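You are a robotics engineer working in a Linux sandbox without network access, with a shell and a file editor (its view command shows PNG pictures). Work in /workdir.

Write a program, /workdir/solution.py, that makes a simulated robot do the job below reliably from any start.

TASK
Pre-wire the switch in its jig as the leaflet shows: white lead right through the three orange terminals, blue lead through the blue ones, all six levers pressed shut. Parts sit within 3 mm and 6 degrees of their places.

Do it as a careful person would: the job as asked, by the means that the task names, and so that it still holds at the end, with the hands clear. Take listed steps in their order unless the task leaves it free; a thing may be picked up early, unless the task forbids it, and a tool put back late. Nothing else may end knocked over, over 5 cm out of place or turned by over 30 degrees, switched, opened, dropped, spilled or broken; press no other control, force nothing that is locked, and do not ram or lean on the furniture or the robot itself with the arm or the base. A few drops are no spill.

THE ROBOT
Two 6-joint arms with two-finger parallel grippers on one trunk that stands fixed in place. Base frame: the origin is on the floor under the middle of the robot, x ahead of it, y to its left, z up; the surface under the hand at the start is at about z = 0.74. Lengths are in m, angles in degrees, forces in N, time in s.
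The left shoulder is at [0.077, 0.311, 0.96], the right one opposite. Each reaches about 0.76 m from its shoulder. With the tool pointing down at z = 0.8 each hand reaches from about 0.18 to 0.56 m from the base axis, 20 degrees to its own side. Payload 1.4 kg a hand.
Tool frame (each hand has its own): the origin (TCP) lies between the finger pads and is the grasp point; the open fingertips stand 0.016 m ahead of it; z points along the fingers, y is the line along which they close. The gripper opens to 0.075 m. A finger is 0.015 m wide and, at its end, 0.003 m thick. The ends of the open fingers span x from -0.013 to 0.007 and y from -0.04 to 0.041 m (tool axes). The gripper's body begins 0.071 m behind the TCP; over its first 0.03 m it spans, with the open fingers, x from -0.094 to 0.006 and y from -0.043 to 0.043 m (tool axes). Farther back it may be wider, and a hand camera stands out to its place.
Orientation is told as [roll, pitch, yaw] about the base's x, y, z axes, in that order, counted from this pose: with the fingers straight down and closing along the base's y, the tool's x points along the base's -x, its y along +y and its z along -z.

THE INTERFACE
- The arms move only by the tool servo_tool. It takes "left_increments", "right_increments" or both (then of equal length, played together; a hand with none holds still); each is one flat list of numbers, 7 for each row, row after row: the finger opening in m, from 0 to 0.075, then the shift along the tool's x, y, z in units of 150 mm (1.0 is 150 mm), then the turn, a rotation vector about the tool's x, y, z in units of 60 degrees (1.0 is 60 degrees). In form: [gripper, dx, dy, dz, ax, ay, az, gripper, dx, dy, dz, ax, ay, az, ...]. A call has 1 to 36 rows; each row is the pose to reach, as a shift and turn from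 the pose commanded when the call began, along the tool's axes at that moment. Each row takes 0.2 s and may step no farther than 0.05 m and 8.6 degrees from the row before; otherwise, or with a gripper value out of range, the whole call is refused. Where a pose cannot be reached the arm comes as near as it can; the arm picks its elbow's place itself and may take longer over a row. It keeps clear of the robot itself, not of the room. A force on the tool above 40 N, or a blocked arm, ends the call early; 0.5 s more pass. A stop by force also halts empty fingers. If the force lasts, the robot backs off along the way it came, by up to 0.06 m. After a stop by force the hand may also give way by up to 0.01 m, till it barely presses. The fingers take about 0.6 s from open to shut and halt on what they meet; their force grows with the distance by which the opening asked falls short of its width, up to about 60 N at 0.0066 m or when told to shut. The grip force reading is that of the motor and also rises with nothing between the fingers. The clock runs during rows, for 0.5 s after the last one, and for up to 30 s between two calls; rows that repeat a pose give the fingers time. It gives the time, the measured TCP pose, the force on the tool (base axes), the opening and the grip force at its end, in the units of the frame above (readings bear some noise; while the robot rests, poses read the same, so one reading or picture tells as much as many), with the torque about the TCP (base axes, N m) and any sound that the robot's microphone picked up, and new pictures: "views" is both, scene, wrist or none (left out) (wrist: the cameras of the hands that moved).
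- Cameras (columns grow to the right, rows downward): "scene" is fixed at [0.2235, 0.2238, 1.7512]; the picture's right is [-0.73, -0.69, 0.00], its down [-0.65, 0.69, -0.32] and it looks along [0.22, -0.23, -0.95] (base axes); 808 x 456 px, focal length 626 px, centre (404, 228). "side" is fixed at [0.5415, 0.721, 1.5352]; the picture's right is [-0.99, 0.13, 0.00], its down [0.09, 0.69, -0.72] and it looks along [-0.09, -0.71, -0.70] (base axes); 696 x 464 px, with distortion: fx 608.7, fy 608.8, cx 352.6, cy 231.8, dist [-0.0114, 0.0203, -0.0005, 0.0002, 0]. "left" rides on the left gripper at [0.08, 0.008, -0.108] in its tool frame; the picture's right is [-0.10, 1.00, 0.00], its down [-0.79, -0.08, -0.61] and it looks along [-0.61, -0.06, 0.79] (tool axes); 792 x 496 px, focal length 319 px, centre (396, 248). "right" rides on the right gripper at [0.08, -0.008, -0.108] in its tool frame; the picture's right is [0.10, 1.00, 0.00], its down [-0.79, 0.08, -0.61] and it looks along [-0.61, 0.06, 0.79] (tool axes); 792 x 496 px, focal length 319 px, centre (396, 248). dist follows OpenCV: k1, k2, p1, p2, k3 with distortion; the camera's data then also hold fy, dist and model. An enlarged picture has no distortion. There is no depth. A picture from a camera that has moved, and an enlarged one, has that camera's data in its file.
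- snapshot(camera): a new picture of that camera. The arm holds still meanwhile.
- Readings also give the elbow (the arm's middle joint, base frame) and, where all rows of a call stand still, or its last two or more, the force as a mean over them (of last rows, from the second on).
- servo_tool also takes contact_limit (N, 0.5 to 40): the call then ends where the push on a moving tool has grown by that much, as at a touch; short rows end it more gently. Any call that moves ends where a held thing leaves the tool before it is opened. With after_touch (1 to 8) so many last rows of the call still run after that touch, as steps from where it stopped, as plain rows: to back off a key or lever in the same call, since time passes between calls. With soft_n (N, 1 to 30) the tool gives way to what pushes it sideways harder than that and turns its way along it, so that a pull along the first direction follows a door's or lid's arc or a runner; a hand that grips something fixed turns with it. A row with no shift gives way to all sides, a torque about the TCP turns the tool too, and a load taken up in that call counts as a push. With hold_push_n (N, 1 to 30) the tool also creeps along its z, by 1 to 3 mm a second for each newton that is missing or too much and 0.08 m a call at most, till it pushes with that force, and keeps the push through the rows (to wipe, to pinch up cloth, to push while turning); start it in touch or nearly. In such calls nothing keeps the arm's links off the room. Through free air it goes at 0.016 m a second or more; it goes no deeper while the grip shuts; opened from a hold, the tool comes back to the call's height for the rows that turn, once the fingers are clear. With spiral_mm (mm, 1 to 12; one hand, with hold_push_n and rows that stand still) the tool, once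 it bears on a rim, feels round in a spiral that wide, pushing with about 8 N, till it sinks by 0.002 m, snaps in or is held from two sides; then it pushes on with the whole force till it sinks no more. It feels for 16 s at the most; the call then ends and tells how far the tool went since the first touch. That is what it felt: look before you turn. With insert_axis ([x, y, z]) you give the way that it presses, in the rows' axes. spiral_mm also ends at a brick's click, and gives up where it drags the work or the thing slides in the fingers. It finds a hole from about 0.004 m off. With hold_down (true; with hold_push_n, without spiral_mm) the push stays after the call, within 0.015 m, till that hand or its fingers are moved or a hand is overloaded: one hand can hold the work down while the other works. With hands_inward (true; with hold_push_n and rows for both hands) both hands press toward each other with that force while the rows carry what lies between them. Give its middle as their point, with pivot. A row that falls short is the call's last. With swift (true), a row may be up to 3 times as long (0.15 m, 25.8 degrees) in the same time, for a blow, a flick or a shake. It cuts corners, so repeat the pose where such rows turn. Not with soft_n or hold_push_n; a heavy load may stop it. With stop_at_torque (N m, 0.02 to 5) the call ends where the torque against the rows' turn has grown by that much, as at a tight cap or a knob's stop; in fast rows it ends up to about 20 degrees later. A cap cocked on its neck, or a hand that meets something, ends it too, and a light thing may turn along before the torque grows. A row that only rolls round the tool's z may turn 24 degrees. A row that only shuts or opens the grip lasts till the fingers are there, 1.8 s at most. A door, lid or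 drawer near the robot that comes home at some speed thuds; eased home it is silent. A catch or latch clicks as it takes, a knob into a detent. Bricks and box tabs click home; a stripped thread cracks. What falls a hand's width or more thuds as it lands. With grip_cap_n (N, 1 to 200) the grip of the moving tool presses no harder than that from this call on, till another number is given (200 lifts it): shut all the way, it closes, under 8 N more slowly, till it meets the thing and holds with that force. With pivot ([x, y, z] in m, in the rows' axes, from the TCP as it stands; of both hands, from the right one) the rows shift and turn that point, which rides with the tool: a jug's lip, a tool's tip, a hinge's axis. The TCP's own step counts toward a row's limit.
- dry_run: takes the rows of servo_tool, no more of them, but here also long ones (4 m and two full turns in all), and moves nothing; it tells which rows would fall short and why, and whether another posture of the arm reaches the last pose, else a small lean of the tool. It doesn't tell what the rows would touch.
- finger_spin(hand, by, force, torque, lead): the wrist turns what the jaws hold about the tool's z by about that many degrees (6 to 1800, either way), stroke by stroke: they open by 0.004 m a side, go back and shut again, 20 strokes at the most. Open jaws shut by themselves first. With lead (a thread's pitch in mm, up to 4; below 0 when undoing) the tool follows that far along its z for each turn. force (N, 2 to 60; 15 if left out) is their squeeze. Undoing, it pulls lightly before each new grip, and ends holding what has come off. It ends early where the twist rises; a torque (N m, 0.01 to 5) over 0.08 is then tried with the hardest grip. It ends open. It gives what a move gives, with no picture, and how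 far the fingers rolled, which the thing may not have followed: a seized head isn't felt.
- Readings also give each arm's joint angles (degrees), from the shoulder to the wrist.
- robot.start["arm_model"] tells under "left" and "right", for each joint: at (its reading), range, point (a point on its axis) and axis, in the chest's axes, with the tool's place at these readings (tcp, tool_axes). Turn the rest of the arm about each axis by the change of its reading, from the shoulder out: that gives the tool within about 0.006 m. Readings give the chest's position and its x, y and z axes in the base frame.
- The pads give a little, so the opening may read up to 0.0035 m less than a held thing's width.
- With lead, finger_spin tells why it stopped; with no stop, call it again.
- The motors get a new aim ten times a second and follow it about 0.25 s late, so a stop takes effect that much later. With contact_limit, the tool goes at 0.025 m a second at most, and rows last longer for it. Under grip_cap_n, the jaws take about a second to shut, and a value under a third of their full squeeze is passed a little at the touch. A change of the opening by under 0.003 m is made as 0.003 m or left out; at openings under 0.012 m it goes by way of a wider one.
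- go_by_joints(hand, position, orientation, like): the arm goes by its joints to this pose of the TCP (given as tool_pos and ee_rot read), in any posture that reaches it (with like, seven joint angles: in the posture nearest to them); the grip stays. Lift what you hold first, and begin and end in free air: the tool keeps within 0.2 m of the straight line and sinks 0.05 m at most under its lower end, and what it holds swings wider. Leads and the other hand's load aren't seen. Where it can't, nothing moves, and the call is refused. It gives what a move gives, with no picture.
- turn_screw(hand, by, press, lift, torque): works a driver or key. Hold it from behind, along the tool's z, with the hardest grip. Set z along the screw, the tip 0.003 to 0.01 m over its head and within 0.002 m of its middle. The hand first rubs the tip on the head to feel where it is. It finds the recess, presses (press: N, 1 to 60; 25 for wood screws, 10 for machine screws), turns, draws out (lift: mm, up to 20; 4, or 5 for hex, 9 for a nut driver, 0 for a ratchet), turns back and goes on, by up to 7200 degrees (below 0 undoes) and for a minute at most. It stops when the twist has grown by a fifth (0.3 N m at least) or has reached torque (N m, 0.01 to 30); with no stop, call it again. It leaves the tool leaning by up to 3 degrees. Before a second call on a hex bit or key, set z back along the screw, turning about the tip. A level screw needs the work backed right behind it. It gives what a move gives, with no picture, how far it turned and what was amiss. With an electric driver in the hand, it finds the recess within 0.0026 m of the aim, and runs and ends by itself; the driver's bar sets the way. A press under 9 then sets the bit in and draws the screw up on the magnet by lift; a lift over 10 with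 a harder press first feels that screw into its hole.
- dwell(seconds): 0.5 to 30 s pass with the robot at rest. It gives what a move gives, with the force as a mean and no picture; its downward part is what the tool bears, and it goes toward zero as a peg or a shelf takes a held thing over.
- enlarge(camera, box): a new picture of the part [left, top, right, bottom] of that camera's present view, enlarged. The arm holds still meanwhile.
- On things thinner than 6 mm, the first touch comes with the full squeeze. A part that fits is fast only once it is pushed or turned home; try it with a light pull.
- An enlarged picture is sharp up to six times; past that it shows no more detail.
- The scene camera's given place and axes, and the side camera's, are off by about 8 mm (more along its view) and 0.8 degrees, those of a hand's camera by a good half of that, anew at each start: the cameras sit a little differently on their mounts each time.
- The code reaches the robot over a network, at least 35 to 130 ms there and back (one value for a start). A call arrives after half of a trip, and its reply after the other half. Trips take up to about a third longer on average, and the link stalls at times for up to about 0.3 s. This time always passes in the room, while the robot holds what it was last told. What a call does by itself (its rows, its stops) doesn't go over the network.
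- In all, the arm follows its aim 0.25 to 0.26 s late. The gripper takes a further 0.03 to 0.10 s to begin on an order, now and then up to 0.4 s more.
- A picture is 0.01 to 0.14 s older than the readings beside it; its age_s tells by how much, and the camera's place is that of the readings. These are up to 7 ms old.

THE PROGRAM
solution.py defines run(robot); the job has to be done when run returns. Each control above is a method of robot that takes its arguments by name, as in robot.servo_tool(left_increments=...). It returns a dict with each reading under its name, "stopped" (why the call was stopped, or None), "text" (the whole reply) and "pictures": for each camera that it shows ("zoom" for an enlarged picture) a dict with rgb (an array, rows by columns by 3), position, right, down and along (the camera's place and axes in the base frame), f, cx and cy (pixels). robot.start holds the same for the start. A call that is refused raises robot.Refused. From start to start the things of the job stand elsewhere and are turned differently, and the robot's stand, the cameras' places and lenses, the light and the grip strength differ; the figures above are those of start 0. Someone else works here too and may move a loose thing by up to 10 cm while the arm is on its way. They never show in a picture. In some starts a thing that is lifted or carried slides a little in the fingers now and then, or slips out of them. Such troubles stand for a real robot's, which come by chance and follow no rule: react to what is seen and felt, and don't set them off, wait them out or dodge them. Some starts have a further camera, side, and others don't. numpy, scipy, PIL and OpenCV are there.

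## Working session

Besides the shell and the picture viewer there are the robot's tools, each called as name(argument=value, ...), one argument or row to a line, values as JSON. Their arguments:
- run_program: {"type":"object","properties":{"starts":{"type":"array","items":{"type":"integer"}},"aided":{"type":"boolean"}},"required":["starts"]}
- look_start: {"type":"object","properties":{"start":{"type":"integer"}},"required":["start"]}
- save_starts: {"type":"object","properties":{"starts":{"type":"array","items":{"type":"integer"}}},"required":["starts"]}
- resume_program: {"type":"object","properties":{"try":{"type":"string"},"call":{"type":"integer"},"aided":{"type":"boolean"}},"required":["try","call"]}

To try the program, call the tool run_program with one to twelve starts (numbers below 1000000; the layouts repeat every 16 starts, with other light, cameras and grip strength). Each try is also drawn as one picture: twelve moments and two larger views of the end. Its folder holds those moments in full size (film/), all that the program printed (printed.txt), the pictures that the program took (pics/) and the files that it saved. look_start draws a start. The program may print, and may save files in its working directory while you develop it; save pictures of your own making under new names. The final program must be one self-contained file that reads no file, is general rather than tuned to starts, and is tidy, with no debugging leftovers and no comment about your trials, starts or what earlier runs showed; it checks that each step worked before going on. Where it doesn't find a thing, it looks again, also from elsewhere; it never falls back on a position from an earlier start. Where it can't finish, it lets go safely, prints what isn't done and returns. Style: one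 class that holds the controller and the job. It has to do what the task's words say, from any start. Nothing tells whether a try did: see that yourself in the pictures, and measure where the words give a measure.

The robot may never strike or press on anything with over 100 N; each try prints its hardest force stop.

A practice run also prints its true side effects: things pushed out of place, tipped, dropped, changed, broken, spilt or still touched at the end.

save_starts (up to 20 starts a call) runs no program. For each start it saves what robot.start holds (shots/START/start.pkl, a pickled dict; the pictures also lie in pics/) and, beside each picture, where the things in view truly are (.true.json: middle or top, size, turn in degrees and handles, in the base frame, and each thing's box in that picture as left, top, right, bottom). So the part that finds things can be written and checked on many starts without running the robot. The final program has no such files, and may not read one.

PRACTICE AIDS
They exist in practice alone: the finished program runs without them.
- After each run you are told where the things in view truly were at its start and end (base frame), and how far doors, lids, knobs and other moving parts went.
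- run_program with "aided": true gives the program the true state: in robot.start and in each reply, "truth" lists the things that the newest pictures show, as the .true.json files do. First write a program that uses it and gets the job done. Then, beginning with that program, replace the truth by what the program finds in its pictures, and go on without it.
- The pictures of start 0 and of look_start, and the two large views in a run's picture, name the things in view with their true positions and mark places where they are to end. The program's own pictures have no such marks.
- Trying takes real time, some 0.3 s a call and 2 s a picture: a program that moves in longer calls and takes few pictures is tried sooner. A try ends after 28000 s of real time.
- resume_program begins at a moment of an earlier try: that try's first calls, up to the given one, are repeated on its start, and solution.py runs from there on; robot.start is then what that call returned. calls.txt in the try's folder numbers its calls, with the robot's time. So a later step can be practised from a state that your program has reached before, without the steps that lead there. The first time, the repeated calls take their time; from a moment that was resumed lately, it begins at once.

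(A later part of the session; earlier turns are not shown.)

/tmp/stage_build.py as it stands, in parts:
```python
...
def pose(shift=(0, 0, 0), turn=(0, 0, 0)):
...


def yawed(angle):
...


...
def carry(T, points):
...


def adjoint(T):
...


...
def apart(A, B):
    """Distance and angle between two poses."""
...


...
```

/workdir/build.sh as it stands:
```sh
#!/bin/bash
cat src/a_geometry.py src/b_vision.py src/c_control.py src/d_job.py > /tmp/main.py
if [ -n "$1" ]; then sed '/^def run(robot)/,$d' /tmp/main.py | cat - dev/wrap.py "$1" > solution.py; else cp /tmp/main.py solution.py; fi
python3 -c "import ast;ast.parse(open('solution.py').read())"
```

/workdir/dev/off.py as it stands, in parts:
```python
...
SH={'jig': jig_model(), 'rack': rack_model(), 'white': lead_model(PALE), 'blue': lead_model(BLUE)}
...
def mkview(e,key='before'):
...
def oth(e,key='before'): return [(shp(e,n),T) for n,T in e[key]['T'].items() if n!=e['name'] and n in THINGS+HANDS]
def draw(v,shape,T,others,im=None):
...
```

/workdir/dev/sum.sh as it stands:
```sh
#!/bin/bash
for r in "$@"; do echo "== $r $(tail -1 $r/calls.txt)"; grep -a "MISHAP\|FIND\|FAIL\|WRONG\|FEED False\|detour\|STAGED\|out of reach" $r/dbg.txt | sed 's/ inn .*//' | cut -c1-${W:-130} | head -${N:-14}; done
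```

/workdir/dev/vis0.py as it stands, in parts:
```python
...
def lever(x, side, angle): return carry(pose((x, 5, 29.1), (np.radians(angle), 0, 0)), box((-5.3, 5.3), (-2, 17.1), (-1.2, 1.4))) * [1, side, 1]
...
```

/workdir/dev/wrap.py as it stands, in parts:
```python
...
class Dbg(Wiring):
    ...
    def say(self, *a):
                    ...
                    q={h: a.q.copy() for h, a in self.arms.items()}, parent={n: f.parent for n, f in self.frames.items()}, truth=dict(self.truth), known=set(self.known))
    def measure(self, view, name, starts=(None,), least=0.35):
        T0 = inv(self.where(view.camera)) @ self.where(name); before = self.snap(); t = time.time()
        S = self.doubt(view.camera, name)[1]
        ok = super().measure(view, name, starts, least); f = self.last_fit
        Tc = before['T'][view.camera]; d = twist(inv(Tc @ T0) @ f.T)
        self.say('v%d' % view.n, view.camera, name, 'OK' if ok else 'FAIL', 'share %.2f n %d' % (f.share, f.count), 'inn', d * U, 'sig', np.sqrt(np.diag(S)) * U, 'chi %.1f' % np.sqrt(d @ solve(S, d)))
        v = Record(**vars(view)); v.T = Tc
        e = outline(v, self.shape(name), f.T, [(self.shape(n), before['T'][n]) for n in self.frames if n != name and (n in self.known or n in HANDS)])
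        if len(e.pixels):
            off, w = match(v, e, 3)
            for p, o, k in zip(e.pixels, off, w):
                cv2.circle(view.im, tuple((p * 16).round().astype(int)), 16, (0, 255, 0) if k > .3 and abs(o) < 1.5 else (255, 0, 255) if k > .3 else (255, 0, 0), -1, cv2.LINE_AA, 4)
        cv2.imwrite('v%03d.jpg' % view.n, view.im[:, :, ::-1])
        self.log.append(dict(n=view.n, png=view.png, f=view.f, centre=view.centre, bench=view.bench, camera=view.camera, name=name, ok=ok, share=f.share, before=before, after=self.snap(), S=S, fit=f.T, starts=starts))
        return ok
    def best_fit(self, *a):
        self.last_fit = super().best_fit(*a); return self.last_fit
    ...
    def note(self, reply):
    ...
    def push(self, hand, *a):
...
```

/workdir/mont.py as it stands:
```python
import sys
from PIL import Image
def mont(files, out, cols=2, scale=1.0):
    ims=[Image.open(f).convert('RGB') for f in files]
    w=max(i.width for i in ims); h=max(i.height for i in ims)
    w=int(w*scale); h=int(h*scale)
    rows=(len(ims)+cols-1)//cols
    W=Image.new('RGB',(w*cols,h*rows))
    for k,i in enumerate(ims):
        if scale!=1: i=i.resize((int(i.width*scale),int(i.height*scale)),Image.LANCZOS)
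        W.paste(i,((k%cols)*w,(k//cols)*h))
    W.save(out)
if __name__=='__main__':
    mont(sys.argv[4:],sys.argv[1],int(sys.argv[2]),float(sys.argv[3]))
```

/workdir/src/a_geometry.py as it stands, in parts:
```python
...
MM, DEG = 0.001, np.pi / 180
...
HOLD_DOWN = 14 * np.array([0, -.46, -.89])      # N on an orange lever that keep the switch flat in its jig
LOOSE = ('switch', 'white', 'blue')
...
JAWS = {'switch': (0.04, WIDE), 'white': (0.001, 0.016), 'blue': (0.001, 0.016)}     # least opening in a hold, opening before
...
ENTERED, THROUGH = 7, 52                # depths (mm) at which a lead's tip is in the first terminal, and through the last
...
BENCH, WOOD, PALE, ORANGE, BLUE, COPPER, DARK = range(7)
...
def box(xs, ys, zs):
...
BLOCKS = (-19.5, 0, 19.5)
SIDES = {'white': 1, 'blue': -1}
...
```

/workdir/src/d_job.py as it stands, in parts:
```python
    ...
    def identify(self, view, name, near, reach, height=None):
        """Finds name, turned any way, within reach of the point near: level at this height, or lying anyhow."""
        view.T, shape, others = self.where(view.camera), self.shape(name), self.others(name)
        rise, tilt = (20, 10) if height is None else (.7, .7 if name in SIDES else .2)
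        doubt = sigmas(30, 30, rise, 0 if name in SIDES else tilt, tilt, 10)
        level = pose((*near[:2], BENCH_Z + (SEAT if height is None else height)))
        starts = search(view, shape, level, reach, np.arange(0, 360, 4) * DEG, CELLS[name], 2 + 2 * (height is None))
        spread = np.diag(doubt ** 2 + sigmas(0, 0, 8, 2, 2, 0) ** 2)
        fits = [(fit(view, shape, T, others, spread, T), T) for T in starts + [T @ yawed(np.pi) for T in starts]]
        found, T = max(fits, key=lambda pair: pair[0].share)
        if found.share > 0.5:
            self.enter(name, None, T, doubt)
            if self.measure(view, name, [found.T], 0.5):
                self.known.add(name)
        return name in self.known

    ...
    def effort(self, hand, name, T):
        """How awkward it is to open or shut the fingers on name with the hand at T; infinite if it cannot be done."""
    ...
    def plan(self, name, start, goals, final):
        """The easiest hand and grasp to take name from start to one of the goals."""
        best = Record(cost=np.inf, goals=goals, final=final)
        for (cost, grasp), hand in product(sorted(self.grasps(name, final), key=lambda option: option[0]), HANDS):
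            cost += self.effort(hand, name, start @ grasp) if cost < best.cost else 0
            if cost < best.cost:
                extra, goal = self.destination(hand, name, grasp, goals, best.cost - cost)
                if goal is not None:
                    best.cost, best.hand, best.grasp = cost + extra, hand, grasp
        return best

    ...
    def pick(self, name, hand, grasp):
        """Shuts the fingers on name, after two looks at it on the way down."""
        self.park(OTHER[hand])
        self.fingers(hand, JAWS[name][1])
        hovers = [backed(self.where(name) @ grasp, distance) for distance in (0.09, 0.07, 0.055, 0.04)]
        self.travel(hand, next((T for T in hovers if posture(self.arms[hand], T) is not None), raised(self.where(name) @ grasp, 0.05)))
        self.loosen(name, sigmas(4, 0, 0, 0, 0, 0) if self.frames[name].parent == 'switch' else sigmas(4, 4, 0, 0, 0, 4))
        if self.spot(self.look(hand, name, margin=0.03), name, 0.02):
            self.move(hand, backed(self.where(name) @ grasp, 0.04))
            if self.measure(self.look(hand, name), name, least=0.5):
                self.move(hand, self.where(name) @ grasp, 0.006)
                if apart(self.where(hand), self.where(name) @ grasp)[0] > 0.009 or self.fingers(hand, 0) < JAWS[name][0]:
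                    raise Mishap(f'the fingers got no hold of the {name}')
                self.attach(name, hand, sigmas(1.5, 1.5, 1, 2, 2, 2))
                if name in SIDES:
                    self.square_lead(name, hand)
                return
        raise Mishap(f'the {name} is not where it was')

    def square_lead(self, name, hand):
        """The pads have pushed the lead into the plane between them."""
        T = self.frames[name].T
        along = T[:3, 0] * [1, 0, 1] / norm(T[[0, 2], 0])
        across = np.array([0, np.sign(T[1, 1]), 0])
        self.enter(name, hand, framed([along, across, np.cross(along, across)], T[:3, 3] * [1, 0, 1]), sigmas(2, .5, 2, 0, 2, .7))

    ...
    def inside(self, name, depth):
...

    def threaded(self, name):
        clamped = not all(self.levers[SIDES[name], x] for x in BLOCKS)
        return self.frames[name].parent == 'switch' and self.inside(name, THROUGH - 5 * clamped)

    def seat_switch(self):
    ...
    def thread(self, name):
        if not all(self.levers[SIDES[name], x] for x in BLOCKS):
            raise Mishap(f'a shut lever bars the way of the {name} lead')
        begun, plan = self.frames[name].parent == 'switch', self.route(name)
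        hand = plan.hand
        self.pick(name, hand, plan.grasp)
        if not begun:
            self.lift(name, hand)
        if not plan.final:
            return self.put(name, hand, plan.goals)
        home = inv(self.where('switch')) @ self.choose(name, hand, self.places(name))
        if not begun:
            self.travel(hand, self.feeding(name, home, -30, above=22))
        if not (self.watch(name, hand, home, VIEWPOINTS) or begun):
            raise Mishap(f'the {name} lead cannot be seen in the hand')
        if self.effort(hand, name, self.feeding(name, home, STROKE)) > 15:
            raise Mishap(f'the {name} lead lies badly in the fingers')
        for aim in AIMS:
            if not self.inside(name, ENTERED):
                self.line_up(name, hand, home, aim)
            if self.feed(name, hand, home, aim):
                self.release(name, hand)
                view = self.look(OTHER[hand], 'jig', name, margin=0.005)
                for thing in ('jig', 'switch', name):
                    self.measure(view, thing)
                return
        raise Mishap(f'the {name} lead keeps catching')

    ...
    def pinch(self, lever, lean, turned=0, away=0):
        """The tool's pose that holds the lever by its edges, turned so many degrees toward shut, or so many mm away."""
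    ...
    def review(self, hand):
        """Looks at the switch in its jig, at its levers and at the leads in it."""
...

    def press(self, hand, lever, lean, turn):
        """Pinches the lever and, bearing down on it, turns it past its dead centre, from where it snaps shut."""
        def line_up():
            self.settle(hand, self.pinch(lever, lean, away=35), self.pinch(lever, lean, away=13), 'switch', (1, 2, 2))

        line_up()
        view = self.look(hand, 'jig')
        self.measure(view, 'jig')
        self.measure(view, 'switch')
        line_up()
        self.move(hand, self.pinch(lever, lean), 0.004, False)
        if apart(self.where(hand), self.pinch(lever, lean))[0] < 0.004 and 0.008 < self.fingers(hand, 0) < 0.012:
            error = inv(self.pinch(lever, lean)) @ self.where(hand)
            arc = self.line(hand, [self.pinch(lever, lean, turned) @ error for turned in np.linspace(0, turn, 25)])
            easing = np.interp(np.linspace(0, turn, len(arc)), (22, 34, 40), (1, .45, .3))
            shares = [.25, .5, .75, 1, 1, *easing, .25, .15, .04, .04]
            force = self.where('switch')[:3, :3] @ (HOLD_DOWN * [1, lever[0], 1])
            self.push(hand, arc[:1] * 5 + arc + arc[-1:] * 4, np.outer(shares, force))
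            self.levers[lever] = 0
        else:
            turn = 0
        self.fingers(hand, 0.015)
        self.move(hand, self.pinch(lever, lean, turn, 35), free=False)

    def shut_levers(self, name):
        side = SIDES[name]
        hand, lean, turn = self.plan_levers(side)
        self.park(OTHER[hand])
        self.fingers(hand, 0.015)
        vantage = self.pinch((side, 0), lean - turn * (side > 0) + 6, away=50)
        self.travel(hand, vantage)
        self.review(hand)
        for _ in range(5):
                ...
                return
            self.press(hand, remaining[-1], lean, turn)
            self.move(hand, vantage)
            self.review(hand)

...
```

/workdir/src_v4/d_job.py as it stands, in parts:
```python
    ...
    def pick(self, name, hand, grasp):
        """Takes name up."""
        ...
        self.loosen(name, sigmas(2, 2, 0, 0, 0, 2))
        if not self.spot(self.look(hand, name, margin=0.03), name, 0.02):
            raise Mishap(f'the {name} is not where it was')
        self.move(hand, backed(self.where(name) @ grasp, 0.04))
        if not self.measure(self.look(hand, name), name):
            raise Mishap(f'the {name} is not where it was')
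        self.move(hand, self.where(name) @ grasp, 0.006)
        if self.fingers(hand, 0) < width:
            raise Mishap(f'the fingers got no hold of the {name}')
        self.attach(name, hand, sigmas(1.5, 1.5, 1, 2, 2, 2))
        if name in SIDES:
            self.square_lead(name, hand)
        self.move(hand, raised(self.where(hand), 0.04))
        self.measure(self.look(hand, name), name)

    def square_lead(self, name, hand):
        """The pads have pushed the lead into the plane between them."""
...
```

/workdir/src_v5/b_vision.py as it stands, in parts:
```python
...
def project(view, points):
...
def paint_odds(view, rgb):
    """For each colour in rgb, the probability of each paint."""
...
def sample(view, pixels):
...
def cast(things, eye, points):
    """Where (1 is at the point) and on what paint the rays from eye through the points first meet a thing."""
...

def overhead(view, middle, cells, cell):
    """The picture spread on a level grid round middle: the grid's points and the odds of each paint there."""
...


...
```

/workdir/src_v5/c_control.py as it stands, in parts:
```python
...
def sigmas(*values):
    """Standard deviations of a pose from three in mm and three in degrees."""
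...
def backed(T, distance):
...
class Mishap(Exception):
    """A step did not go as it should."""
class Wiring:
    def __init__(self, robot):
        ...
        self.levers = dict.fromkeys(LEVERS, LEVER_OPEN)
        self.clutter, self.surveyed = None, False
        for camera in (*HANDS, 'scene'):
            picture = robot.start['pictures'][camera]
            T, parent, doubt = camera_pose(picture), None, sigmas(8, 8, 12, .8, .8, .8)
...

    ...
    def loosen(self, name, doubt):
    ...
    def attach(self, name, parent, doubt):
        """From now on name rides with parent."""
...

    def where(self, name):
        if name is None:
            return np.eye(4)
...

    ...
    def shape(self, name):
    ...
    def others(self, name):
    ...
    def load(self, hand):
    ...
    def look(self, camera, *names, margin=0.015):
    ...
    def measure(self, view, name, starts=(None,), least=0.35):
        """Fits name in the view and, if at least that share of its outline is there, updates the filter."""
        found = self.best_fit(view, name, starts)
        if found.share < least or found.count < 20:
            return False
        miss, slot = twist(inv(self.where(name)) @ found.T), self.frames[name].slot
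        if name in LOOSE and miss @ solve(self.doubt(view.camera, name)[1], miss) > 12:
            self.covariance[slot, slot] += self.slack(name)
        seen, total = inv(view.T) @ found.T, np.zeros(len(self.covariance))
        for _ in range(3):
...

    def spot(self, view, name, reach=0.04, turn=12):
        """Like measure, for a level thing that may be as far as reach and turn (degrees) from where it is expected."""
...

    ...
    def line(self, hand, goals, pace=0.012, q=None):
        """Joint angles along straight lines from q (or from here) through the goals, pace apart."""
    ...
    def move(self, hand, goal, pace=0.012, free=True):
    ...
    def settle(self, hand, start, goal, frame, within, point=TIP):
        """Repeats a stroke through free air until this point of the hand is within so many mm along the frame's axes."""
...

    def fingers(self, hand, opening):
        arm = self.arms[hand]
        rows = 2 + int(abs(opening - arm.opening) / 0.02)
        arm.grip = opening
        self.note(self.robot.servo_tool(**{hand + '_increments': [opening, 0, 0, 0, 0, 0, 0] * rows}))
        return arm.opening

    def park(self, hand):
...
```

resume_program(
  try="032_start105",
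  call=277,
  aided=true,
)

```text
start 105: the program ran to its end; ended at 501 s after 25 calls; force stops 0; side effects: none; picture: runs/035_start105/film.png
truly, at the start (base frame, m): lever-terminal switch middle [0.502, 0.3, 0.754], turned 178.0 degrees; white bridge lead middle [0.452, -0.09, 0.765], turned -90.0 degrees; blue bridge lead middle [0.408, -0.09, 0.765], turned -90.0 degrees; grey bell push module middle [0.42, 0.49, 0.757], turned -90.0 degrees; white socket module middle [0.42, 0.435, 0.757], turned -90.0 degrees; cream switch module middle [0.42, 0.38, 0.757], turned -90.0 degrees; red pigtail middle [0.511, 0.484, 0.788], turned -90.0 degrees; brown pigtail middle [0.512, 0.452, 0.788], turned -90.0 degrees; white pigtail middle [0.512, 0.418, 0.788], turned -90.0 degrees; first blue terminal lever middle [0.482, 0.31, 0.776], turned to 60.0 degrees (shut 0.0, open 60.0); blue pigtail middle [0.547, 0.483, 0.788], turned -90.0 degrees; green pigtail middle [0.547, 0.45, 0.788], turned -90.0 degrees; first orange terminal lever middle [0.482, 0.291, 0.776], turned to 60.0 degrees (shut 0.0, open 60.0); black pigtail middle [0.548, 0.418, 0.788], turned -90.0 degrees; second blue terminal lever middle [0.502, 0.309, 0.776], turned to 60.0 degrees (shut 0.0, open 60.0); yellow pigtail middle [0.548, 0.386, 0.788], turned -90.0 degrees
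truly, at the end (base frame, m): lever-terminal switch middle [0.475, 0.1, 0.772], turned -90.0 degrees; white bridge lead middle [0.487, 0.069, 0.781], turned -90.0 degrees; blue bridge lead middle [0.464, 0.069, 0.78], turned -91.0 degrees; first blue terminal lever middle [0.466, 0.08, 0.794], turned to 60.0 degrees (shut 0.0, open 60.0); second blue terminal lever middle [0.466, 0.1, 0.794], turned to 60.0 degrees (shut 0.0, open 60.0); first orange terminal lever middle [0.489, 0.08, 0.787], turned to -0.0 degrees (shut 0.0, open 60.0); second orange terminal lever middle [0.489, 0.1, 0.787], turned to -0.0 degrees (shut 0.0, open 60.0); third blue terminal lever middle [0.466, 0.119, 0.794], turned to 60.0 degrees (shut 0.0, open 60.0); third orange terminal lever middle [0.489, 0.119, 0.787], turned to 0.0 degrees (shut 0.0, open 60.0); triple switch leaflet middle [0.753, 0.118, 0.873], turned -97.0 degrees; cream switch module middle [0.42, 0.38, 0.757], turned -90.0 degrees; yellow pigtail middle [0.548, 0.386, 0.788], turned -90.0 degrees; white pigtail middle [0.512, 0.418, 0.788], turned -90.0 degrees; black pigtail middle [0.548, 0.418, 0.788], turned -90.0 degrees; white socket module middle [0.42, 0.435, 0.757], turned -90.0 degrees; green pigtail middle [0.547, 0.45, 0.788], turned -90.0 degrees
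truly, parts that move: first blue terminal lever turns from 0 (shut) to 60 (open) degrees: 60 at the start, 60 to 60 on the way, 60 at the end; first orange terminal lever turns from 0 (shut) to 60 (open) degrees: 60 at the start, 0 to 60 on the way, -0 at the end; second blue terminal lever turns from 0 (shut) to 60 (open) degrees: 60 at the start, 60 to 60 on the way, 60 at the end; second orange terminal lever turns from 0 (shut) to 60 (open) degrees: -0 at the start, -0 to -0 on the way, -0 at the end; third blue terminal lever turns from 0 (shut) to 60 (open) degrees: 60 at the start, 60 to 60 on the way, 60 at the end; third orange terminal lever turns from 0 (shut) to 60 (open) degrees: 0 at the start, 0 to 0 on the way, 0 at the end
start 482.4 0.0149 0.1 None [[0.476, 0.101, 0.772], [0.464, 0.07, 0.78]]
cap 2 484.6 0.0105 5.5 None [[0.475, 0.1, 0.772], [0.464, 0.069, 0.78]]
full 485.9 0.0099 50.1 None [[0.475, 0.1, 0.772], [0.464, 0.069, 0.78]]
open 487.3 0.0149 0.0 None [[0.475, 0.1, 0.772], [0.464, 0.069, 0.78]]
shift 488.9 0.0149 0.1 None [[0.475, 0.1, 0.772], [0.464, 0.069, 0.78]]
cap 1 491.0 0.0105 5.5 None [[0.475, 0.1, 0.772], [0.464, 0.07, 0.781]]
full 492.3 0.0099 50.0 None [[0.475, 0.1, 0.772], [0.464, 0.07, 0.781]]
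open 493.7 0.0149 0.2 None [[0.475, 0.1, 0.772], [0.464, 0.07, 0.78]]
shift 495.3 0.0149 0.0 None [[0.475, 0.1, 0.772], [0.464, 0.07, 0.78]]
cap 4 496.9 0.0099 21.4 None [[0.475, 0.1, 0.772], [0.464, 0.069, 0.78]]
full 498.1 0.0099 48.0 None [[0.475, 0.1, 0.772], [0.464, 0.069, 0.78]]
open 499.5 0.0149 0.1 None [[0.475, 0.1, 0.772], [0.464, 0.069, 0.78]]
shift 501.1 0.0149 0.2 None [[0.475, 0.1, 0.772], [0.464, 0.069, 0.78]]
```

```bash
cd /workdir && awk '/STAGED drop white/{f=1} f{print; n++} n>32{exit}' runs/032_start109/dbg.txt | cut -c1-190
```

```text
 136.9 STAGED drop white [ 539.73 -168.1   802.01]
 140.9 MISHAP staged
 140.9 STEP take_stock 
 148.1 v36 scene camera switch OK share 0.96 n 439 inn [ 0.04  0.06 -0.28  0.07 -0.06  0.01] sig [0.45 0.37 6.81 0.25 0.27 0.21] chi 0.4
 148.1 LEVERS ok scene camera [60, 60, 60, 60, 60, 60] [60.0, 60.0, 60.0, 60.0, 60.0, 60.0]
 148.1 FIND white [ 0.54 -0.17  0.8 ]
 148.1 v38 scene camera white OK share 0.88 n 72 inn [ 4.54 -4.74  2.39 -0.   -0.36 -6.32] sig [30.87 30.68 46.44  0.22 10.   10.02] chi 0.7
 153.6 v39 right camera white OK share 0.68 n 100 inn [ -0.97  -2.54  17.45  -0.23 -14.08  -2.77] sig [ 6.06  8.49 21.18  0.7   9.97  1.25] chi 3.6
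 164.8 v40 left camera white OK share 0.58 n 101 inn [-0.17  4.48  6.04 -0.12 -0.43 -0.02] sig [5.2  9.86 8.75 0.6  1.45 1.78] chi 0.9
 171.7 TELL white [538.58 -94.86 778.42] yaw 87.2 truth ([0.534, -0.154, 0.758], -90.0, 19) in switch: est [42.38  8.56 19.99] true [104.   8.   0.]
 171.7 v41 scene camera blue OK share 0.99 n 215 inn [ 0.62 -0.05 -2.68  0.   -0.    0.  ] sig [ 9.88  0.75 41.65  0.22  0.72  0.15] chi 0.1
 171.7 STEP thread ('white',)
 171.7 ROUTE white right detour 8.6 took 1.1
 178.8 v43 right camera white OK share 0.85 n 105 inn [-1.61  0.25 -1.12  0.03 -0.26  3.24] sig [6.65 6.19 9.81 0.69 1.09 4.29] chi 0.8
 181.2 v44 right camera white OK share 0.77 n 97 inn [ 0.37 -0.06 -0.78  0.03 -0.17  0.11] sig [4.41 1.01 7.45 0.62 1.02 0.36] chi 0.4
 185.2 MISHAP the fingers got no hold of the white
 185.2 STEP take_stock 
 191.8 v45 scene camera switch OK share 0.96 n 434 inn [ 0.03  0.04 -0.29  0.04 -0.03  0.01] sig [0.42 0.35 6.73 0.21 0.23 0.18] chi 0.3
 191.8 LEVERS ok scene camera [60, 60, 60, 60, 60, 60] [60.0, 60.0, 60.0, 60.0, 60.0, 60.0]
 191.8 v46 scene camera white OK share 0.93 n 106 inn [-0.51 -1.58 -1.42 -0.01  0.11  0.46] sig [15.1   3.48 38.79  0.26  0.94  0.68] chi 0.8
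 191.8 v47 scene camera blue OK share 0.99 n 215 inn [ 0.61 -0.05 -2.63 -0.   -0.    0.  ] sig [ 9.87  0.75 41.64  0.22  0.72  0.15] chi 0.1
 191.8 STEP thread ('white',)
 191.8 ROUTE white right detour 8.6 took 1.2
 199.5 v49 right camera white OK share 0.70 n 87 inn [ 1.45 -1.26 -0.91 -0.09 -0.09  1.35] sig [6.72 5.04 9.64 0.63 1.03 4.03] chi 0.5
 202.1 v50 right camera white OK share 0.60 n 76 inn [ 0.42  0.31 -0.73 -0.02 -0.   -0.04] sig [4.28 0.94 7.46 0.54 1.02 0.39] chi 0.4
 206.2 MISHAP the fingers got no hold of the white
 206.2 STEP take_stock 
 212.7 v51 scene camera switch OK share 0.96 n 434 inn [ 0.02  0.03 -0.28  0.03 -0.02  0.  ] sig [0.41 0.34 6.68 0.19 0.21 0.17] chi 0.2
 212.7 LEVERS ok scene camera [60, 60, 60, 60, 60, 60] [60.0, 60.0, 60.0, 60.0, 60.0, 60.0]
 212.7 v52 scene camera white OK share 0.81 n 106 inn [ 2.44  0.62  6.37  0.    0.01 -0.17] sig [14.96  2.63 38.71  0.26  0.9   0.63] chi 0.4
 212.7 v53 scene camera blue OK share 0.99 n 215 inn [ 0.59 -0.05 -2.54 -0.   -0.    0.  ] sig [ 9.86  0.76 41.63  0.22  0.71  0.14] chi 0.1
 212.7 STEP thread ('white',)
 212.7 ROUTE white right detour 8.6 took 1.2
```

```bash
cd /workdir && r=runs/032_start109; python3 mont.py /tmp/m.jpg 2 0.8 $r/v038.jpg $r/v039.jpg $r/v040.jpg $r/v044.jpg
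```

```text
(no output)
```

View /tmp/m.jpg

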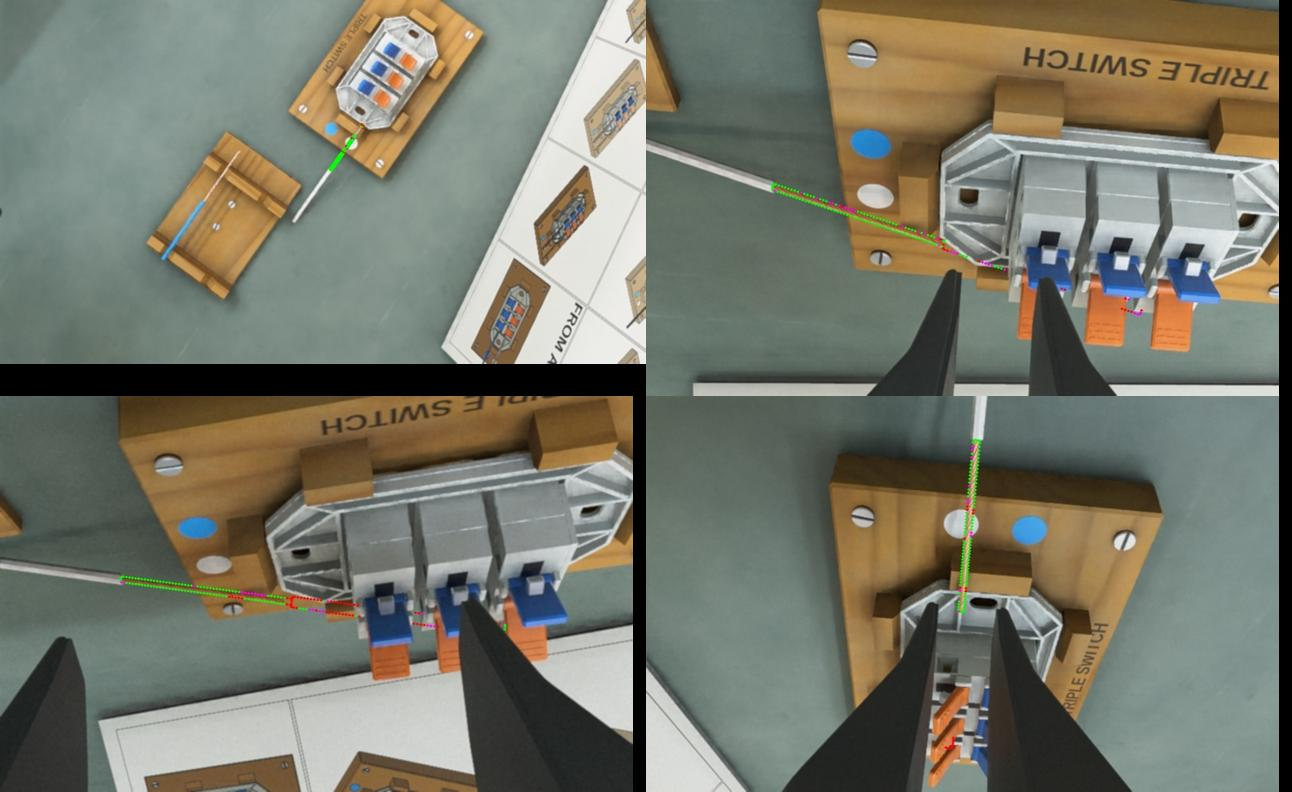

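```bash
cd /workdir && python3 - <<'EOF'
import re
def sub(f, a, b):
    s = open(f).read(); assert s.count(a) == 1, (f, a, s.count(a)); open(f, 'w').write(s.replace(a, b))
sub('src/b_vision.py', '''def overhead(view, middle, cells, cell):''', '''def lengthwise(view, shape, T, others):
    """The slide or end-for-end turn after which a lead fitted at T shows its colours clearly better, if any."""
    eye, xs = view.T[:3, 3], np.arange(-130, 130.1, .5) * MM
    points = carry(T, box(xs, [0], [0]))
    aside = np.cross(points - eye, T[:3, 0])
    aside *= 3.5 * MM / norm(aside, axis=1, keepdims=True)
    pixels = project(view, np.array([points, points - aside, points + aside]))
    odds = paint_odds(view, sample(view, pixels))
    shown = (cast(others, eye, points)[0] > 0.99) & ((pixels > 0) & (pixels < view.rgb.shape[1::-1])).all((0, 2))
    bare = (odds[0] * odds[1:]).sum(-1).max(0)
    shifts, ways = np.array(list(product(xs[np.abs(xs) < 0.07], (1, -1)))).T
    along, score = (xs - shifts[:, None]) * ways[:, None], 5 * ways - np.abs(shifts) / 0.004
    for corners, paint in zip(shape.corners, shape.paints):
        covered = (along > corners[:, 0].min()) & (along < corners[:, 0].max())
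        score += covered @ (np.log((odds[0, :, paint] + .1) / (bare + .1)) * shown)
    best = score.argmax()
    if score[best] < score[(ways > 0) & (np.abs(shifts) < 1.1 * MM)].max() + 12:
        return None
    return pose((shifts[best], 0, 0)) @ yawed(np.pi * (ways[best] < 0))


def overhead(view, middle, cells, cell):''')
sub('src/c_control.py', '''    def where(self, name):
        if name is None:''', '''    def displace(self, name, step):
        """Name turns out to lie this step from where it was thought to be."""
        frame, change = self.frames[name], np.eye(len(self.covariance))
        change[frame.slot, frame.slot] = adjoint(inv(step))
        frame.T, self.covariance = frame.T @ step, change @ self.covariance @ change.T
        self.loosen(name, sigmas(2, 0, 0, 0, 1, 1))

    def where(self, name):
        if name is None:''')
sub('src/c_control.py', '''        found = self.best_fit(view, name, starts)
        if found.share < least''', '''        found = self.best_fit(view, name, starts)
        if name in SIDES and found.share > 0.25:
            step = lengthwise(view, self.shape(name), found.T, self.others(name))
            if step is not None:
                self.displace(name, step)
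                found = self.best_fit(view, name, [found.T @ step])
        if found.share < least''')
sub('src/c_control.py', '''    def fingers(self, hand, opening):
        arm = self.arms[hand]
        rows = 2 + int(abs(opening - arm.opening) / 0.02)
        arm.grip = opening
        self.note(self.robot.servo_tool(**{hand + '_increments': [opening, 0, 0, 0, 0, 0, 0] * rows}))
        return arm.opening
''', '''    def fingers(self, hand, opening, cap=200):
        arm = self.arms[hand]
        rows = [opening, 0, 0, 0, 0, 0, 0] * (2 + int(abs(opening - arm.opening) / 0.02))
        arm.grip = opening
        self.note(self.robot.servo_tool(**{hand + '_increments': rows}, grip_cap_n=cap))
        return arm.opening

    def grip(self, hand):
        """Shuts the fingers, slowly up to the touch so that nothing is jolted, and returns their opening."""
        self.fingers(hand, 0, 2)
        return self.fingers(hand, 0)
''')
sub('src/c_control.py', '''        self.clutter, self.surveyed = None, False
''', '''        self.clutter, self.surveyed = None, False
        self.missed = {name: [] for name in LOOSE}
''')
sub('src/d_job.py', "key=lambda pair: pair[0].share)", "key=lambda pair: pair[0].share * pair[0].count)")
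sub('src/d_job.py', '''            cost += self.effort(hand, name, start @ grasp) if cost < best.cost else 0
''', '''            cost += 2 * sum(apart(grasp, missed)[0] < 0.005 for missed in self.missed[name])
            cost += self.effort(hand, name, start @ grasp) if cost < best.cost else 0
''')
s = open('src/d_job.py').read()
a = s.index("        if self.spot(self.look(hand, name, margin=0.03), name, 0.02):"); b = s.index("    def square_lead")
s = s[:a] + '''        if not self.spot(self.look(hand, name, margin=0.03), name, 0.02):
            raise Mishap(f'the {name} is not where it was')
        self.move(hand, backed(self.where(name) @ grasp, 0.04))
        if not self.measure(self.look(hand, name), name, least=0.5):
            raise Mishap(f'the {name} is not where it was')
        self.move(hand, self.where(name) @ grasp, 0.006)
        if apart(self.where(hand), self.where(name) @ grasp)[0] > 0.009 or self.grip(hand) < JAWS[name][0]:
            self.missed[name].append(grasp)
            self.known.discard(name)
            raise Mishap(f'the fingers got no hold of the {name}')
        self.attach(name, hand, sigmas(1.5, 1.5, 1, 2, 2, 2))
        if name in SIDES:
            self.square_lead(name, hand)

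''' + s[b:]
a = s.index("    def press(self, hand, lever, lean, turn):"); b = s.index("    def shut_levers")
s = s[:a] + '''    def take_lever(self, name, hand, lever, lean):
        """Pinches the lever. Tells whether it is held, with the lead still right through."""
        def line_up():
            self.settle(hand, self.pinch(lever, lean, away=35), self.pinch(lever, lean, away=13), 'switch', (1, 2, 2))

        line_up()
        view = self.look(hand, 'jig')
        self.measure(view, 'jig')
        self.measure(view, 'switch')
        line_up()
        self.move(hand, self.pinch(lever, lean), 0.004, False)
        if apart(self.where(hand), self.pinch(lever, lean))[0] > 0.004 or not 0.008 < self.grip(hand) < 0.012:
            return False
        if not self.clamped(name):
            self.review(hand)
        return self.threaded(name)

    def press(self, hand, lever, lean, turn):
        """Turns the pinched lever, bearing down on it, past its dead centre, from where it snaps shut."""
        error = inv(self.pinch(lever, lean)) @ self.where(hand)
        arc = self.line(hand, [self.pinch(lever, lean, turned) @ error for turned in np.linspace(0, turn, 25)])
        easing = np.interp(np.linspace(0, turn, len(arc)), (22, 34, 40), (1, .45, .3))
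        shares = [.25, .5, .75, 1, 1, *easing, .25, .15, .04, .04]
        force = self.where('switch')[:3, :3] @ (HOLD_DOWN * [1, lever[0], 1])
        self.push(hand, arc[:1] * 5 + arc + arc[-1:] * 4, np.outer(shares, force))
        self.levers[lever] = 0

''' + s[b:]
open('src/d_job.py', 'w').write(s)
sub('src/d_job.py', '''            self.press(hand, remaining[-1], lean, turn)
            self.move(hand, vantage)
''', '''            held = self.take_lever(name, hand, remaining[-1], lean)
            if held:
                self.press(hand, remaining[-1], lean, turn)
            self.fingers(hand, 0.015)
            self.move(hand, self.pinch(remaining[-1], lean, turn * held, 35), free=False)
            self.move(hand, vantage)
''')
sub('src/d_job.py', '''    def threaded(self, name):
        clamped = not all(self.levers[SIDES[name], x] for x in BLOCKS)
        return self.frames[name].parent == 'switch' and self.inside(name, THROUGH - 5 * clamped)
''', '''    def clamped(self, name):
        return not all(self.levers[SIDES[name], x] for x in BLOCKS)

    def threaded(self, name):
        return self.frames[name].parent == 'switch' and self.inside(name, THROUGH - 3 * self.clamped(name))
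''')
sub('src/d_job.py', '''        if not all(self.levers[SIDES[name], x] for x in BLOCKS):
            raise Mishap(f'a shut lever''', '''        if self.clamped(name):
            raise Mishap(f'a shut lever''')
sub('dev/wrap.py', '''    def best_fit(self, *a):''', '''    def displace(self, name, step):
        self.say('SLIDE', name, round(step[0, 3] * 1000, 1), 'flip' if step[0, 0] < 0 else ''); super().displace(name, step)
    def best_fit(self, *a):''')
sub('dev/sum.sh', 'MISHAP', 'MISHAP\\|SLIDE')
EOF
cat > dev/slide.py <<'EOF'
exec(open('/workdir/dev/off.py').read())
for run in sys.argv[1:]:
    out = []; n = 0
    for e in load(run):
        if e['name'] in SIDES and e['share'] > .25:
            v = mkview(e); st = lengthwise(v, SH[e['name']], e['fit'], oth(e)); n += 1
            tr = e['after']['truth']; t = tr.get(e['name'] + ' bridge lead'); s = tr.get('lever-terminal switch')
            err = np.nan
            if t and 'switch' in e['after']['known']:
                A = e['after']['T']; off = np.array(s['centre']) - carry(A['switch'], (0, 0, .014))
                err = (np.array(t['centre']) - off - A[e['name']][:3, 3]) @ A[e['name']][:3, 0] * 1000
            d = 0 if st is None else st[0, 3] * 1000
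            if abs(d - err) > 4 or st is not None and abs(err) < 4: out.append('v%d%s:%.1f%s(%.0f)' % (e['n'], e['camera'][0], d, 'F' if st is not None and st[0, 0] < 0 else '', err))
    print(run[5:], n, ' '.join(out[:14]))
EOF
ls -d runs/028_start* runs/03[012]*[0-9] | xargs -P 8 -n 1 python3 dev/slide.py; nproc
```

```text
028_start14 0 
028_start6 0 
028_start13 33 v54l:54.5F(1) v56l:54.5F(1) v58l:57.5F(1) v60r:57.0F(2) v63r:58.0F(3) v66r:58.5F(3)
028_start19 32 v66l:54.5F(-0) v68l:57.5F(1)
028_start12 36 v67l:54.5F(-0) v69l:57.5F(1) v70l:58.5F(2) v71r:57.0F(2) v74r:57.5F(2) v77r:56.5F(2)
028_start4 37 v66l:57.5F(2)
028_start11 38 v57l:54.5F(-1) v59l:58.0F(1) v60l:59.0F(1) v61l:57.0F(2) v63l:57.5F(2) v66l:59.0F(4) v69l:59.0F(4) v72l:58.5F(4) v75l:5.0(4)
028_start15 40 v68l:58.0F(2)
028_start10 60 v61l:57.0F(1) v62l:55.5F(1) v66s:0.0(-7) v74s:0.0(-7) v80l:62.0F(-83) v81l:62.5F(-84) v82l:61.0F(-84) v83r:35.0F(-84) v86s:40.5F(-84) v129l:22.5(-44) v132r:-18.0(-25) v133r:-69.5F(-25) v134l:-69.5(-25) v138r:0.0(-156)
028_start7 35 v75l:57.5F(1) v80r:56.5F(2)
028_start9 34 v63l:57.0F(2) v66l:57.5F(3) v69l:58.0F(3) v72l:3.0(2)
028_start8 38 v73l:57.5F(2) v79l:57.5F(2)
030_start101 50 v64l:-62.0F(1) v68l:-54.5F(1) v103l:57.5F(1) v121s:56.0F(0)
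030_start10 48 v80l:57.0F(1)
030_start102 59 v82l:54.5F(0) v84l:57.5F(1)
030_start103 56 v116l:57.5F(1)
030_start104 42 v79l:54.0F(1) v87s:55.0F(1)
030_start14 50 v89l:57.5F(1) v107s:55.5F(-1)
030_start19 49 v87l:58.0F(1) v105s:55.5F(-0)
031_start11 45 
030_start6 58 v83l:54.5F(-1) v85l:57.5F(1) v89s:55.0F(0)
031_start103 51 v121l:56.0F(0) v123l:58.5F(1)
032_start106 61 v55r:15.0(19) v134s:55.0F(0)
032_start107 65 v32s:13.5(19) v38r:14.0(19) v122s:55.5F(0)
032_start105 94 v106l:57.0F(1)
032_start108 66 v52r:0.0(5) v53r:0.0(5) v113l:54.5F(-0) v115l:58.0F(1)
032_start109 96 v115r:-61.5F(-66) v116r:-61.5F(-66) v121r:-61.5F(-66) v122r:-61.5F(-66) v127r:-61.5F(-66) v128r:-59.0F(-66) v134r:-61.5F(-66) v139r:-61.5F(-66) v140r:-61.5F(-66) v145r:-61.5F(-66) v146r:-61.5F(-66) v151r:-61.5F(-66) v152r:-61.5F(-66) v157r:-61.5F(-66)
2
```

```bash
cd /workdir && python3 - <<'EOF'
def sub(f, a, b):
    s = open(f).read(); assert s.count(a) == 1, (f, a, s.count(a)); open(f, 'w').write(s.replace(a, b))
sub('src/b_vision.py', '''    shown = (cast(others, eye, points)[0] > 0.99) & ((pixels > 0) & (pixels < view.rgb.shape[1::-1])).all((0, 2))
''', '''    shown = ((pixels > 0) & (pixels < view.rgb.shape[1::-1])).all((0, 2))
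    shown &= cast(others, eye, points)[0] > 1 - 2 * MM / norm(points - eye, axis=1)
''')
sub('src/b_vision.py', "5 * ways - np.abs", "10 * ways - np.abs")
EOF
ls -d runs/028_start* runs/03[012]*[0-9] | xargs -P 2 -n 1 python3 dev/slide.py
```

```text
028_start11 38 v59l:58.0F(1) v60l:55.5F(1) v61l:57.0F(2) v63l:57.5F(2) v66l:59.0F(4) v69l:59.0F(4) v72l:58.5F(4) v75l:5.0(4)
028_start10 60 v66s:0.0(-7) v74s:0.0(-7) v80l:62.0F(-83) v81l:6.0(-84) v82l:61.0F(-84) v83r:35.0F(-84) v86s:-12.0(-84) v129l:22.5(-44) v132r:-18.0(-25) v133r:-69.5F(-25) v134l:-69.5(-25) v138r:0.0(-156) v146r:-7.5(-249) v161l:0.0(33)
028_start12 36 v69l:57.5F(1) v71r:57.0F(2) v74r:57.5F(2) v77r:56.5F(2)
028_start14 0 
028_start13 33 v58l:57.5F(1) v60r:57.0F(2) v63r:58.0F(3) v66r:3.0(3)
028_start19 32 v68l:57.5F(1)
028_start15 40 v68l:58.0F(2)
028_start6 0 
028_start4 37 v66l:57.5F(2)
028_start7 35 v75l:57.5F(1) v80r:56.5F(2)
028_start8 38 v73l:57.5F(2) v79l:57.5F(2)
028_start9 34 v63l:57.0F(2) v66l:57.5F(3) v69l:58.0F(3) v72l:3.0(2)
030_start10 48 
030_start101 50 
030_start102 59 
030_start103 56 v116l:57.5F(1)
030_start104 42 
030_start14 50 v89l:57.5F(1)
030_start19 49 v87l:58.0F(1)
030_start6 58 
031_start103 51 
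031_start11 45 
032_start105 94 
032_start106 61 v55r:15.0(19)
032_start107 65 v32s:13.5(19) v38r:14.0(19)
032_start108 66 v52r:0.0(5) v53r:0.0(5) v115l:58.0F(1)
032_start109 96 v115r:-61.5F(-66) v116r:-61.5F(-66) v121r:-61.5F(-66) v122r:-61.5F(-66) v127r:-61.5F(-66) v128r:-59.0F(-66) v134r:-61.5F(-66) v139r:-61.5F(-66) v140r:-61.5F(-66) v145r:-61.5F(-66) v146r:-61.5F(-66) v151r:-61.5F(-66) v152r:-61.5F(-66) v157r:-61.5F(-66)
```

```bash
cd /workdir && cat > /tmp/d.py <<'EOF'
exec(open('/workdir/dev/off.py').read())
e=[e for e in load('runs/030_start14') if e['n']==89 and e['name']=='blue'][0]
view=mkview(e); T=e['fit']; others=oth(e); shape=SH['blue']
eye, xs = view.T[:3, 3], np.arange(-70, 130.1, 2) * MM
points = carry(T, box(xs, [0], [0]))
aside = np.cross(points - eye, T[:3, 0]); aside *= 3.5 * MM / norm(aside, axis=1, keepdims=True)
pixels = project(view, np.array([points, points - aside, points + aside]))
odds = paint_odds(view, sample(view, pixels))
shown = ((pixels > 0) & (pixels < view.rgb.shape[1::-1])).all((0, 2))
shown &= cast(others, eye, points)[0] > 1 - 2 * MM / norm(points - eye, axis=1)
bare = (odds[0] * odds[1:]).sum(-1).max(0)
print(' '.join('%d:%.1f/%.1f'%(round(x*1000),np.log((o[COPPER]+.1)/(b+.1)),np.log((o[BLUE]+.1)/(b+.1))) for x,s,o,b in zip(xs,shown,odds[0],bare) if s))
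cv2.imwrite('/tmp/m.jpg', draw(view,shape,T,others)[:,:,::-1])
EOF
python3 /tmp/d.py
```

```text
-70:-2.1/-2.2 -68:-2.1/-2.1 -66:-2.0/-2.0 -64:-2.3/-2.4 -62:-2.3/-2.4 -60:-2.3/-2.4 -58:-2.3/-2.4 -56:-2.3/-2.4 -54:-2.3/-2.4 -52:-2.3/-2.4 -50:-2.3/-2.4 -48:-2.3/-2.4 -46:-2.3/-2.4 -44:-2.3/-2.4 -42:-2.3/-2.4 -40:-2.3/-2.3 -38:2.2/-0.1 -36:-2.0/-2.2 -34:-2.3/-2.4 -32:-2.3/-2.4 -30:-2.3/-2.4 -28:-2.3/-2.4 -26:-2.3/-2.3 -24:-2.3/-2.4 -22:-2.3/-2.4 -20:-2.3/-2.4 -18:2.2/-0.1 -16:-2.2/-2.2 -14:-2.4/-2.4 -12:-2.3/-2.4 -10:-2.3/-2.4 -8:-2.3/-2.3 -6:-2.3/-2.4 -4:-2.3/-2.3 -2:-2.3/-2.3 0:-0.6/0.4 2:0.0/2.4 4:0.0/2.4 6:0.0/2.4 8:0.0/2.4 10:-0.0/2.4 12:0.0/2.4 14:-0.0/2.4 16:-0.0/2.4 18:-0.0/2.4 20:-0.0/2.4 22:0.0/2.4 24:-2.3/-2.3 26:-2.3/-2.3 28:-2.4/-2.4 30:-2.3/-2.4 32:-2.4/-2.4 34:-2.4/-2.4 36:-2.4/-2.4 38:-2.3/-2.4 40:-0.0/2.4 42:0.0/2.4 44:0.0/2.4 46:-0.0/2.4 48:-0.0/2.4 50:0.0/2.4 52:0.0/2.4 54:-0.0/2.4 56:0.0/2.4 58:-0.0/2.4 60:-2.3/-2.3 62:-2.3/-2.3 64:-2.3/-2.3
```

View /tmp/m.jpg

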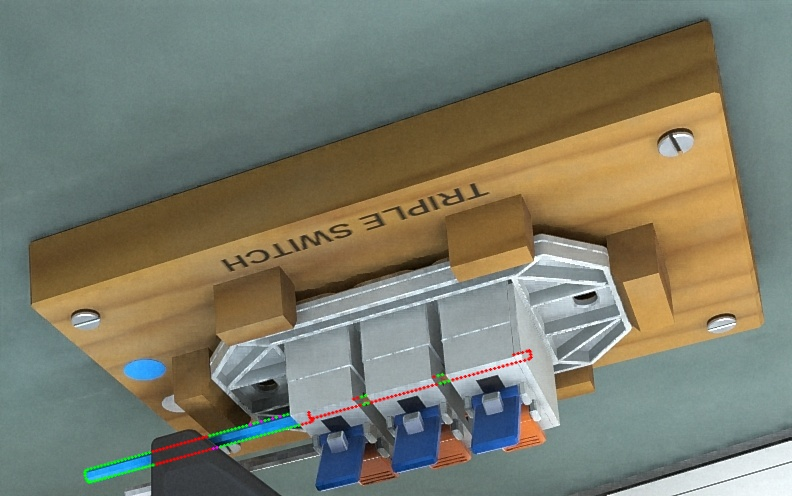

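```bash
cd /workdir && python3 - <<'EOF'
def sub(f, a, b):
    s = open(f).read(); assert s.count(a) == 1, (f, a, s.count(a)); open(f, 'w').write(s.replace(a, b))
sub('src/c_control.py', '''    def measure(self, view, name, starts=(None,), least=0.35):
        """Fits name in the view and, if at least that share of its outline is there, updates the filter."""
        found = self.best_fit(view, name, starts)
        if name in SIDES and found.share > 0.25:
            step = lengthwise(view, self.shape(name), found.T, self.others(name))
            if step is not None:
                self.displace(name, step)
                found = self.best_fit(view, name, [found.T @ step])
''', '''    def update(self, view, name, starts, least):
        """Fits name in the view and, if at least that share of its outline is there, updates the filter."""
        found = self.best_fit(view, name, starts)
''')
sub('src/c_control.py', '''    def spot(self, view, name,''', '''    def measure(self, view, name, starts=(None,), least=0.35):
        """Tells whether the view shows name, and learns from it. A lead's outline leaves open where along it its ends are."""
        if not self.update(view, name, starts, least):
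            return False
        step = lengthwise(view, self.shape(name), self.where(name), self.others(name)) if name in SIDES else None
        if step is None:
            return True
        self.displace(name, step)
        return self.update(view, name, (None,), least)

    def spot(self, view, name,''')
sub('dev/wrap.py', "def measure(self, view, name, starts=(None,), least=0.35):", "def update(self, view, name, starts, least):")
sub('dev/wrap.py', "super().measure(view, name, starts, least)", "super().update(view, name, starts, least)")
sub('dev/slide.py', "e['share'] > .25", "e['ok']")
sub('dev/slide.py', "v = mkview(e); st = lengthwise(v, SH[e['name']], e['fit'], oth(e))", "v = mkview(e, 'after'); st = lengthwise(v, SH[e['name']], e['after']['T'][e['name']], oth(e, 'after'))")
EOF
ls -d runs/028_start* runs/03[012]*[0-9] | xargs -P 2 -n 1 python3 dev/slide.py
```

```text
028_start11 38 v72l:4.5(4) v75l:5.5(4)
028_start10 52 v66s:0.0(-7) v74s:0.0(-7) v80l:6.0(-83) v81l:6.0(-84) v82l:61.5F(-84) v132r:-17.5(-25) v138r:0.0(-156) v146r:-7.5(-249) v169r:-8.5(-249) v190l:0.0(-39) v201r:-5.5(-247)
028_start12 36 
028_start13 33 v63r:3.5(3) v66r:4.5(3)
028_start14 0 
028_start15 40 v76l:3.5(2)
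028_start19 32 
028_start6 0 
028_start4 37 
028_start7 35 
028_start8 38 v76l:3.0(3) v79l:3.5(2)
028_start9 34 v66l:3.0(3) v69l:4.0(3) v72l:4.0(2)
030_start10 48 
030_start101 50 
030_start102 59 
030_start103 54 
030_start104 42 
030_start14 50 
030_start19 49 
030_start6 58 v40l:2.0(0)
031_start103 51 
031_start11 45 
032_start105 94 
032_start106 61 v55r:14.5(19)
032_start107 65 v32s:13.5(19) v38r:13.0(19) v54l:21.5(16)
032_start108 66 v47s:11.5(17) v52r:0.0(5) v53r:0.0(5)
032_start109 95 v98r:-61.0F(-65) v115r:-61.5F(-66) v116r:-61.5F(-66) v121r:-61.5F(-66) v122r:-61.5F(-66) v127r:-61.5F(-66) v134r:-61.5F(-66) v139r:-61.5F(-66) v140r:-61.5F(-66) v145r:-61.5F(-66) v146r:-61.5F(-66) v151r:-61.5F(-66) v152r:-61.5F(-66) v157r:-61.5F(-66)
```

```bash
cd /workdir && ./build.sh dev/stage.py
```

```text
(no output)
```

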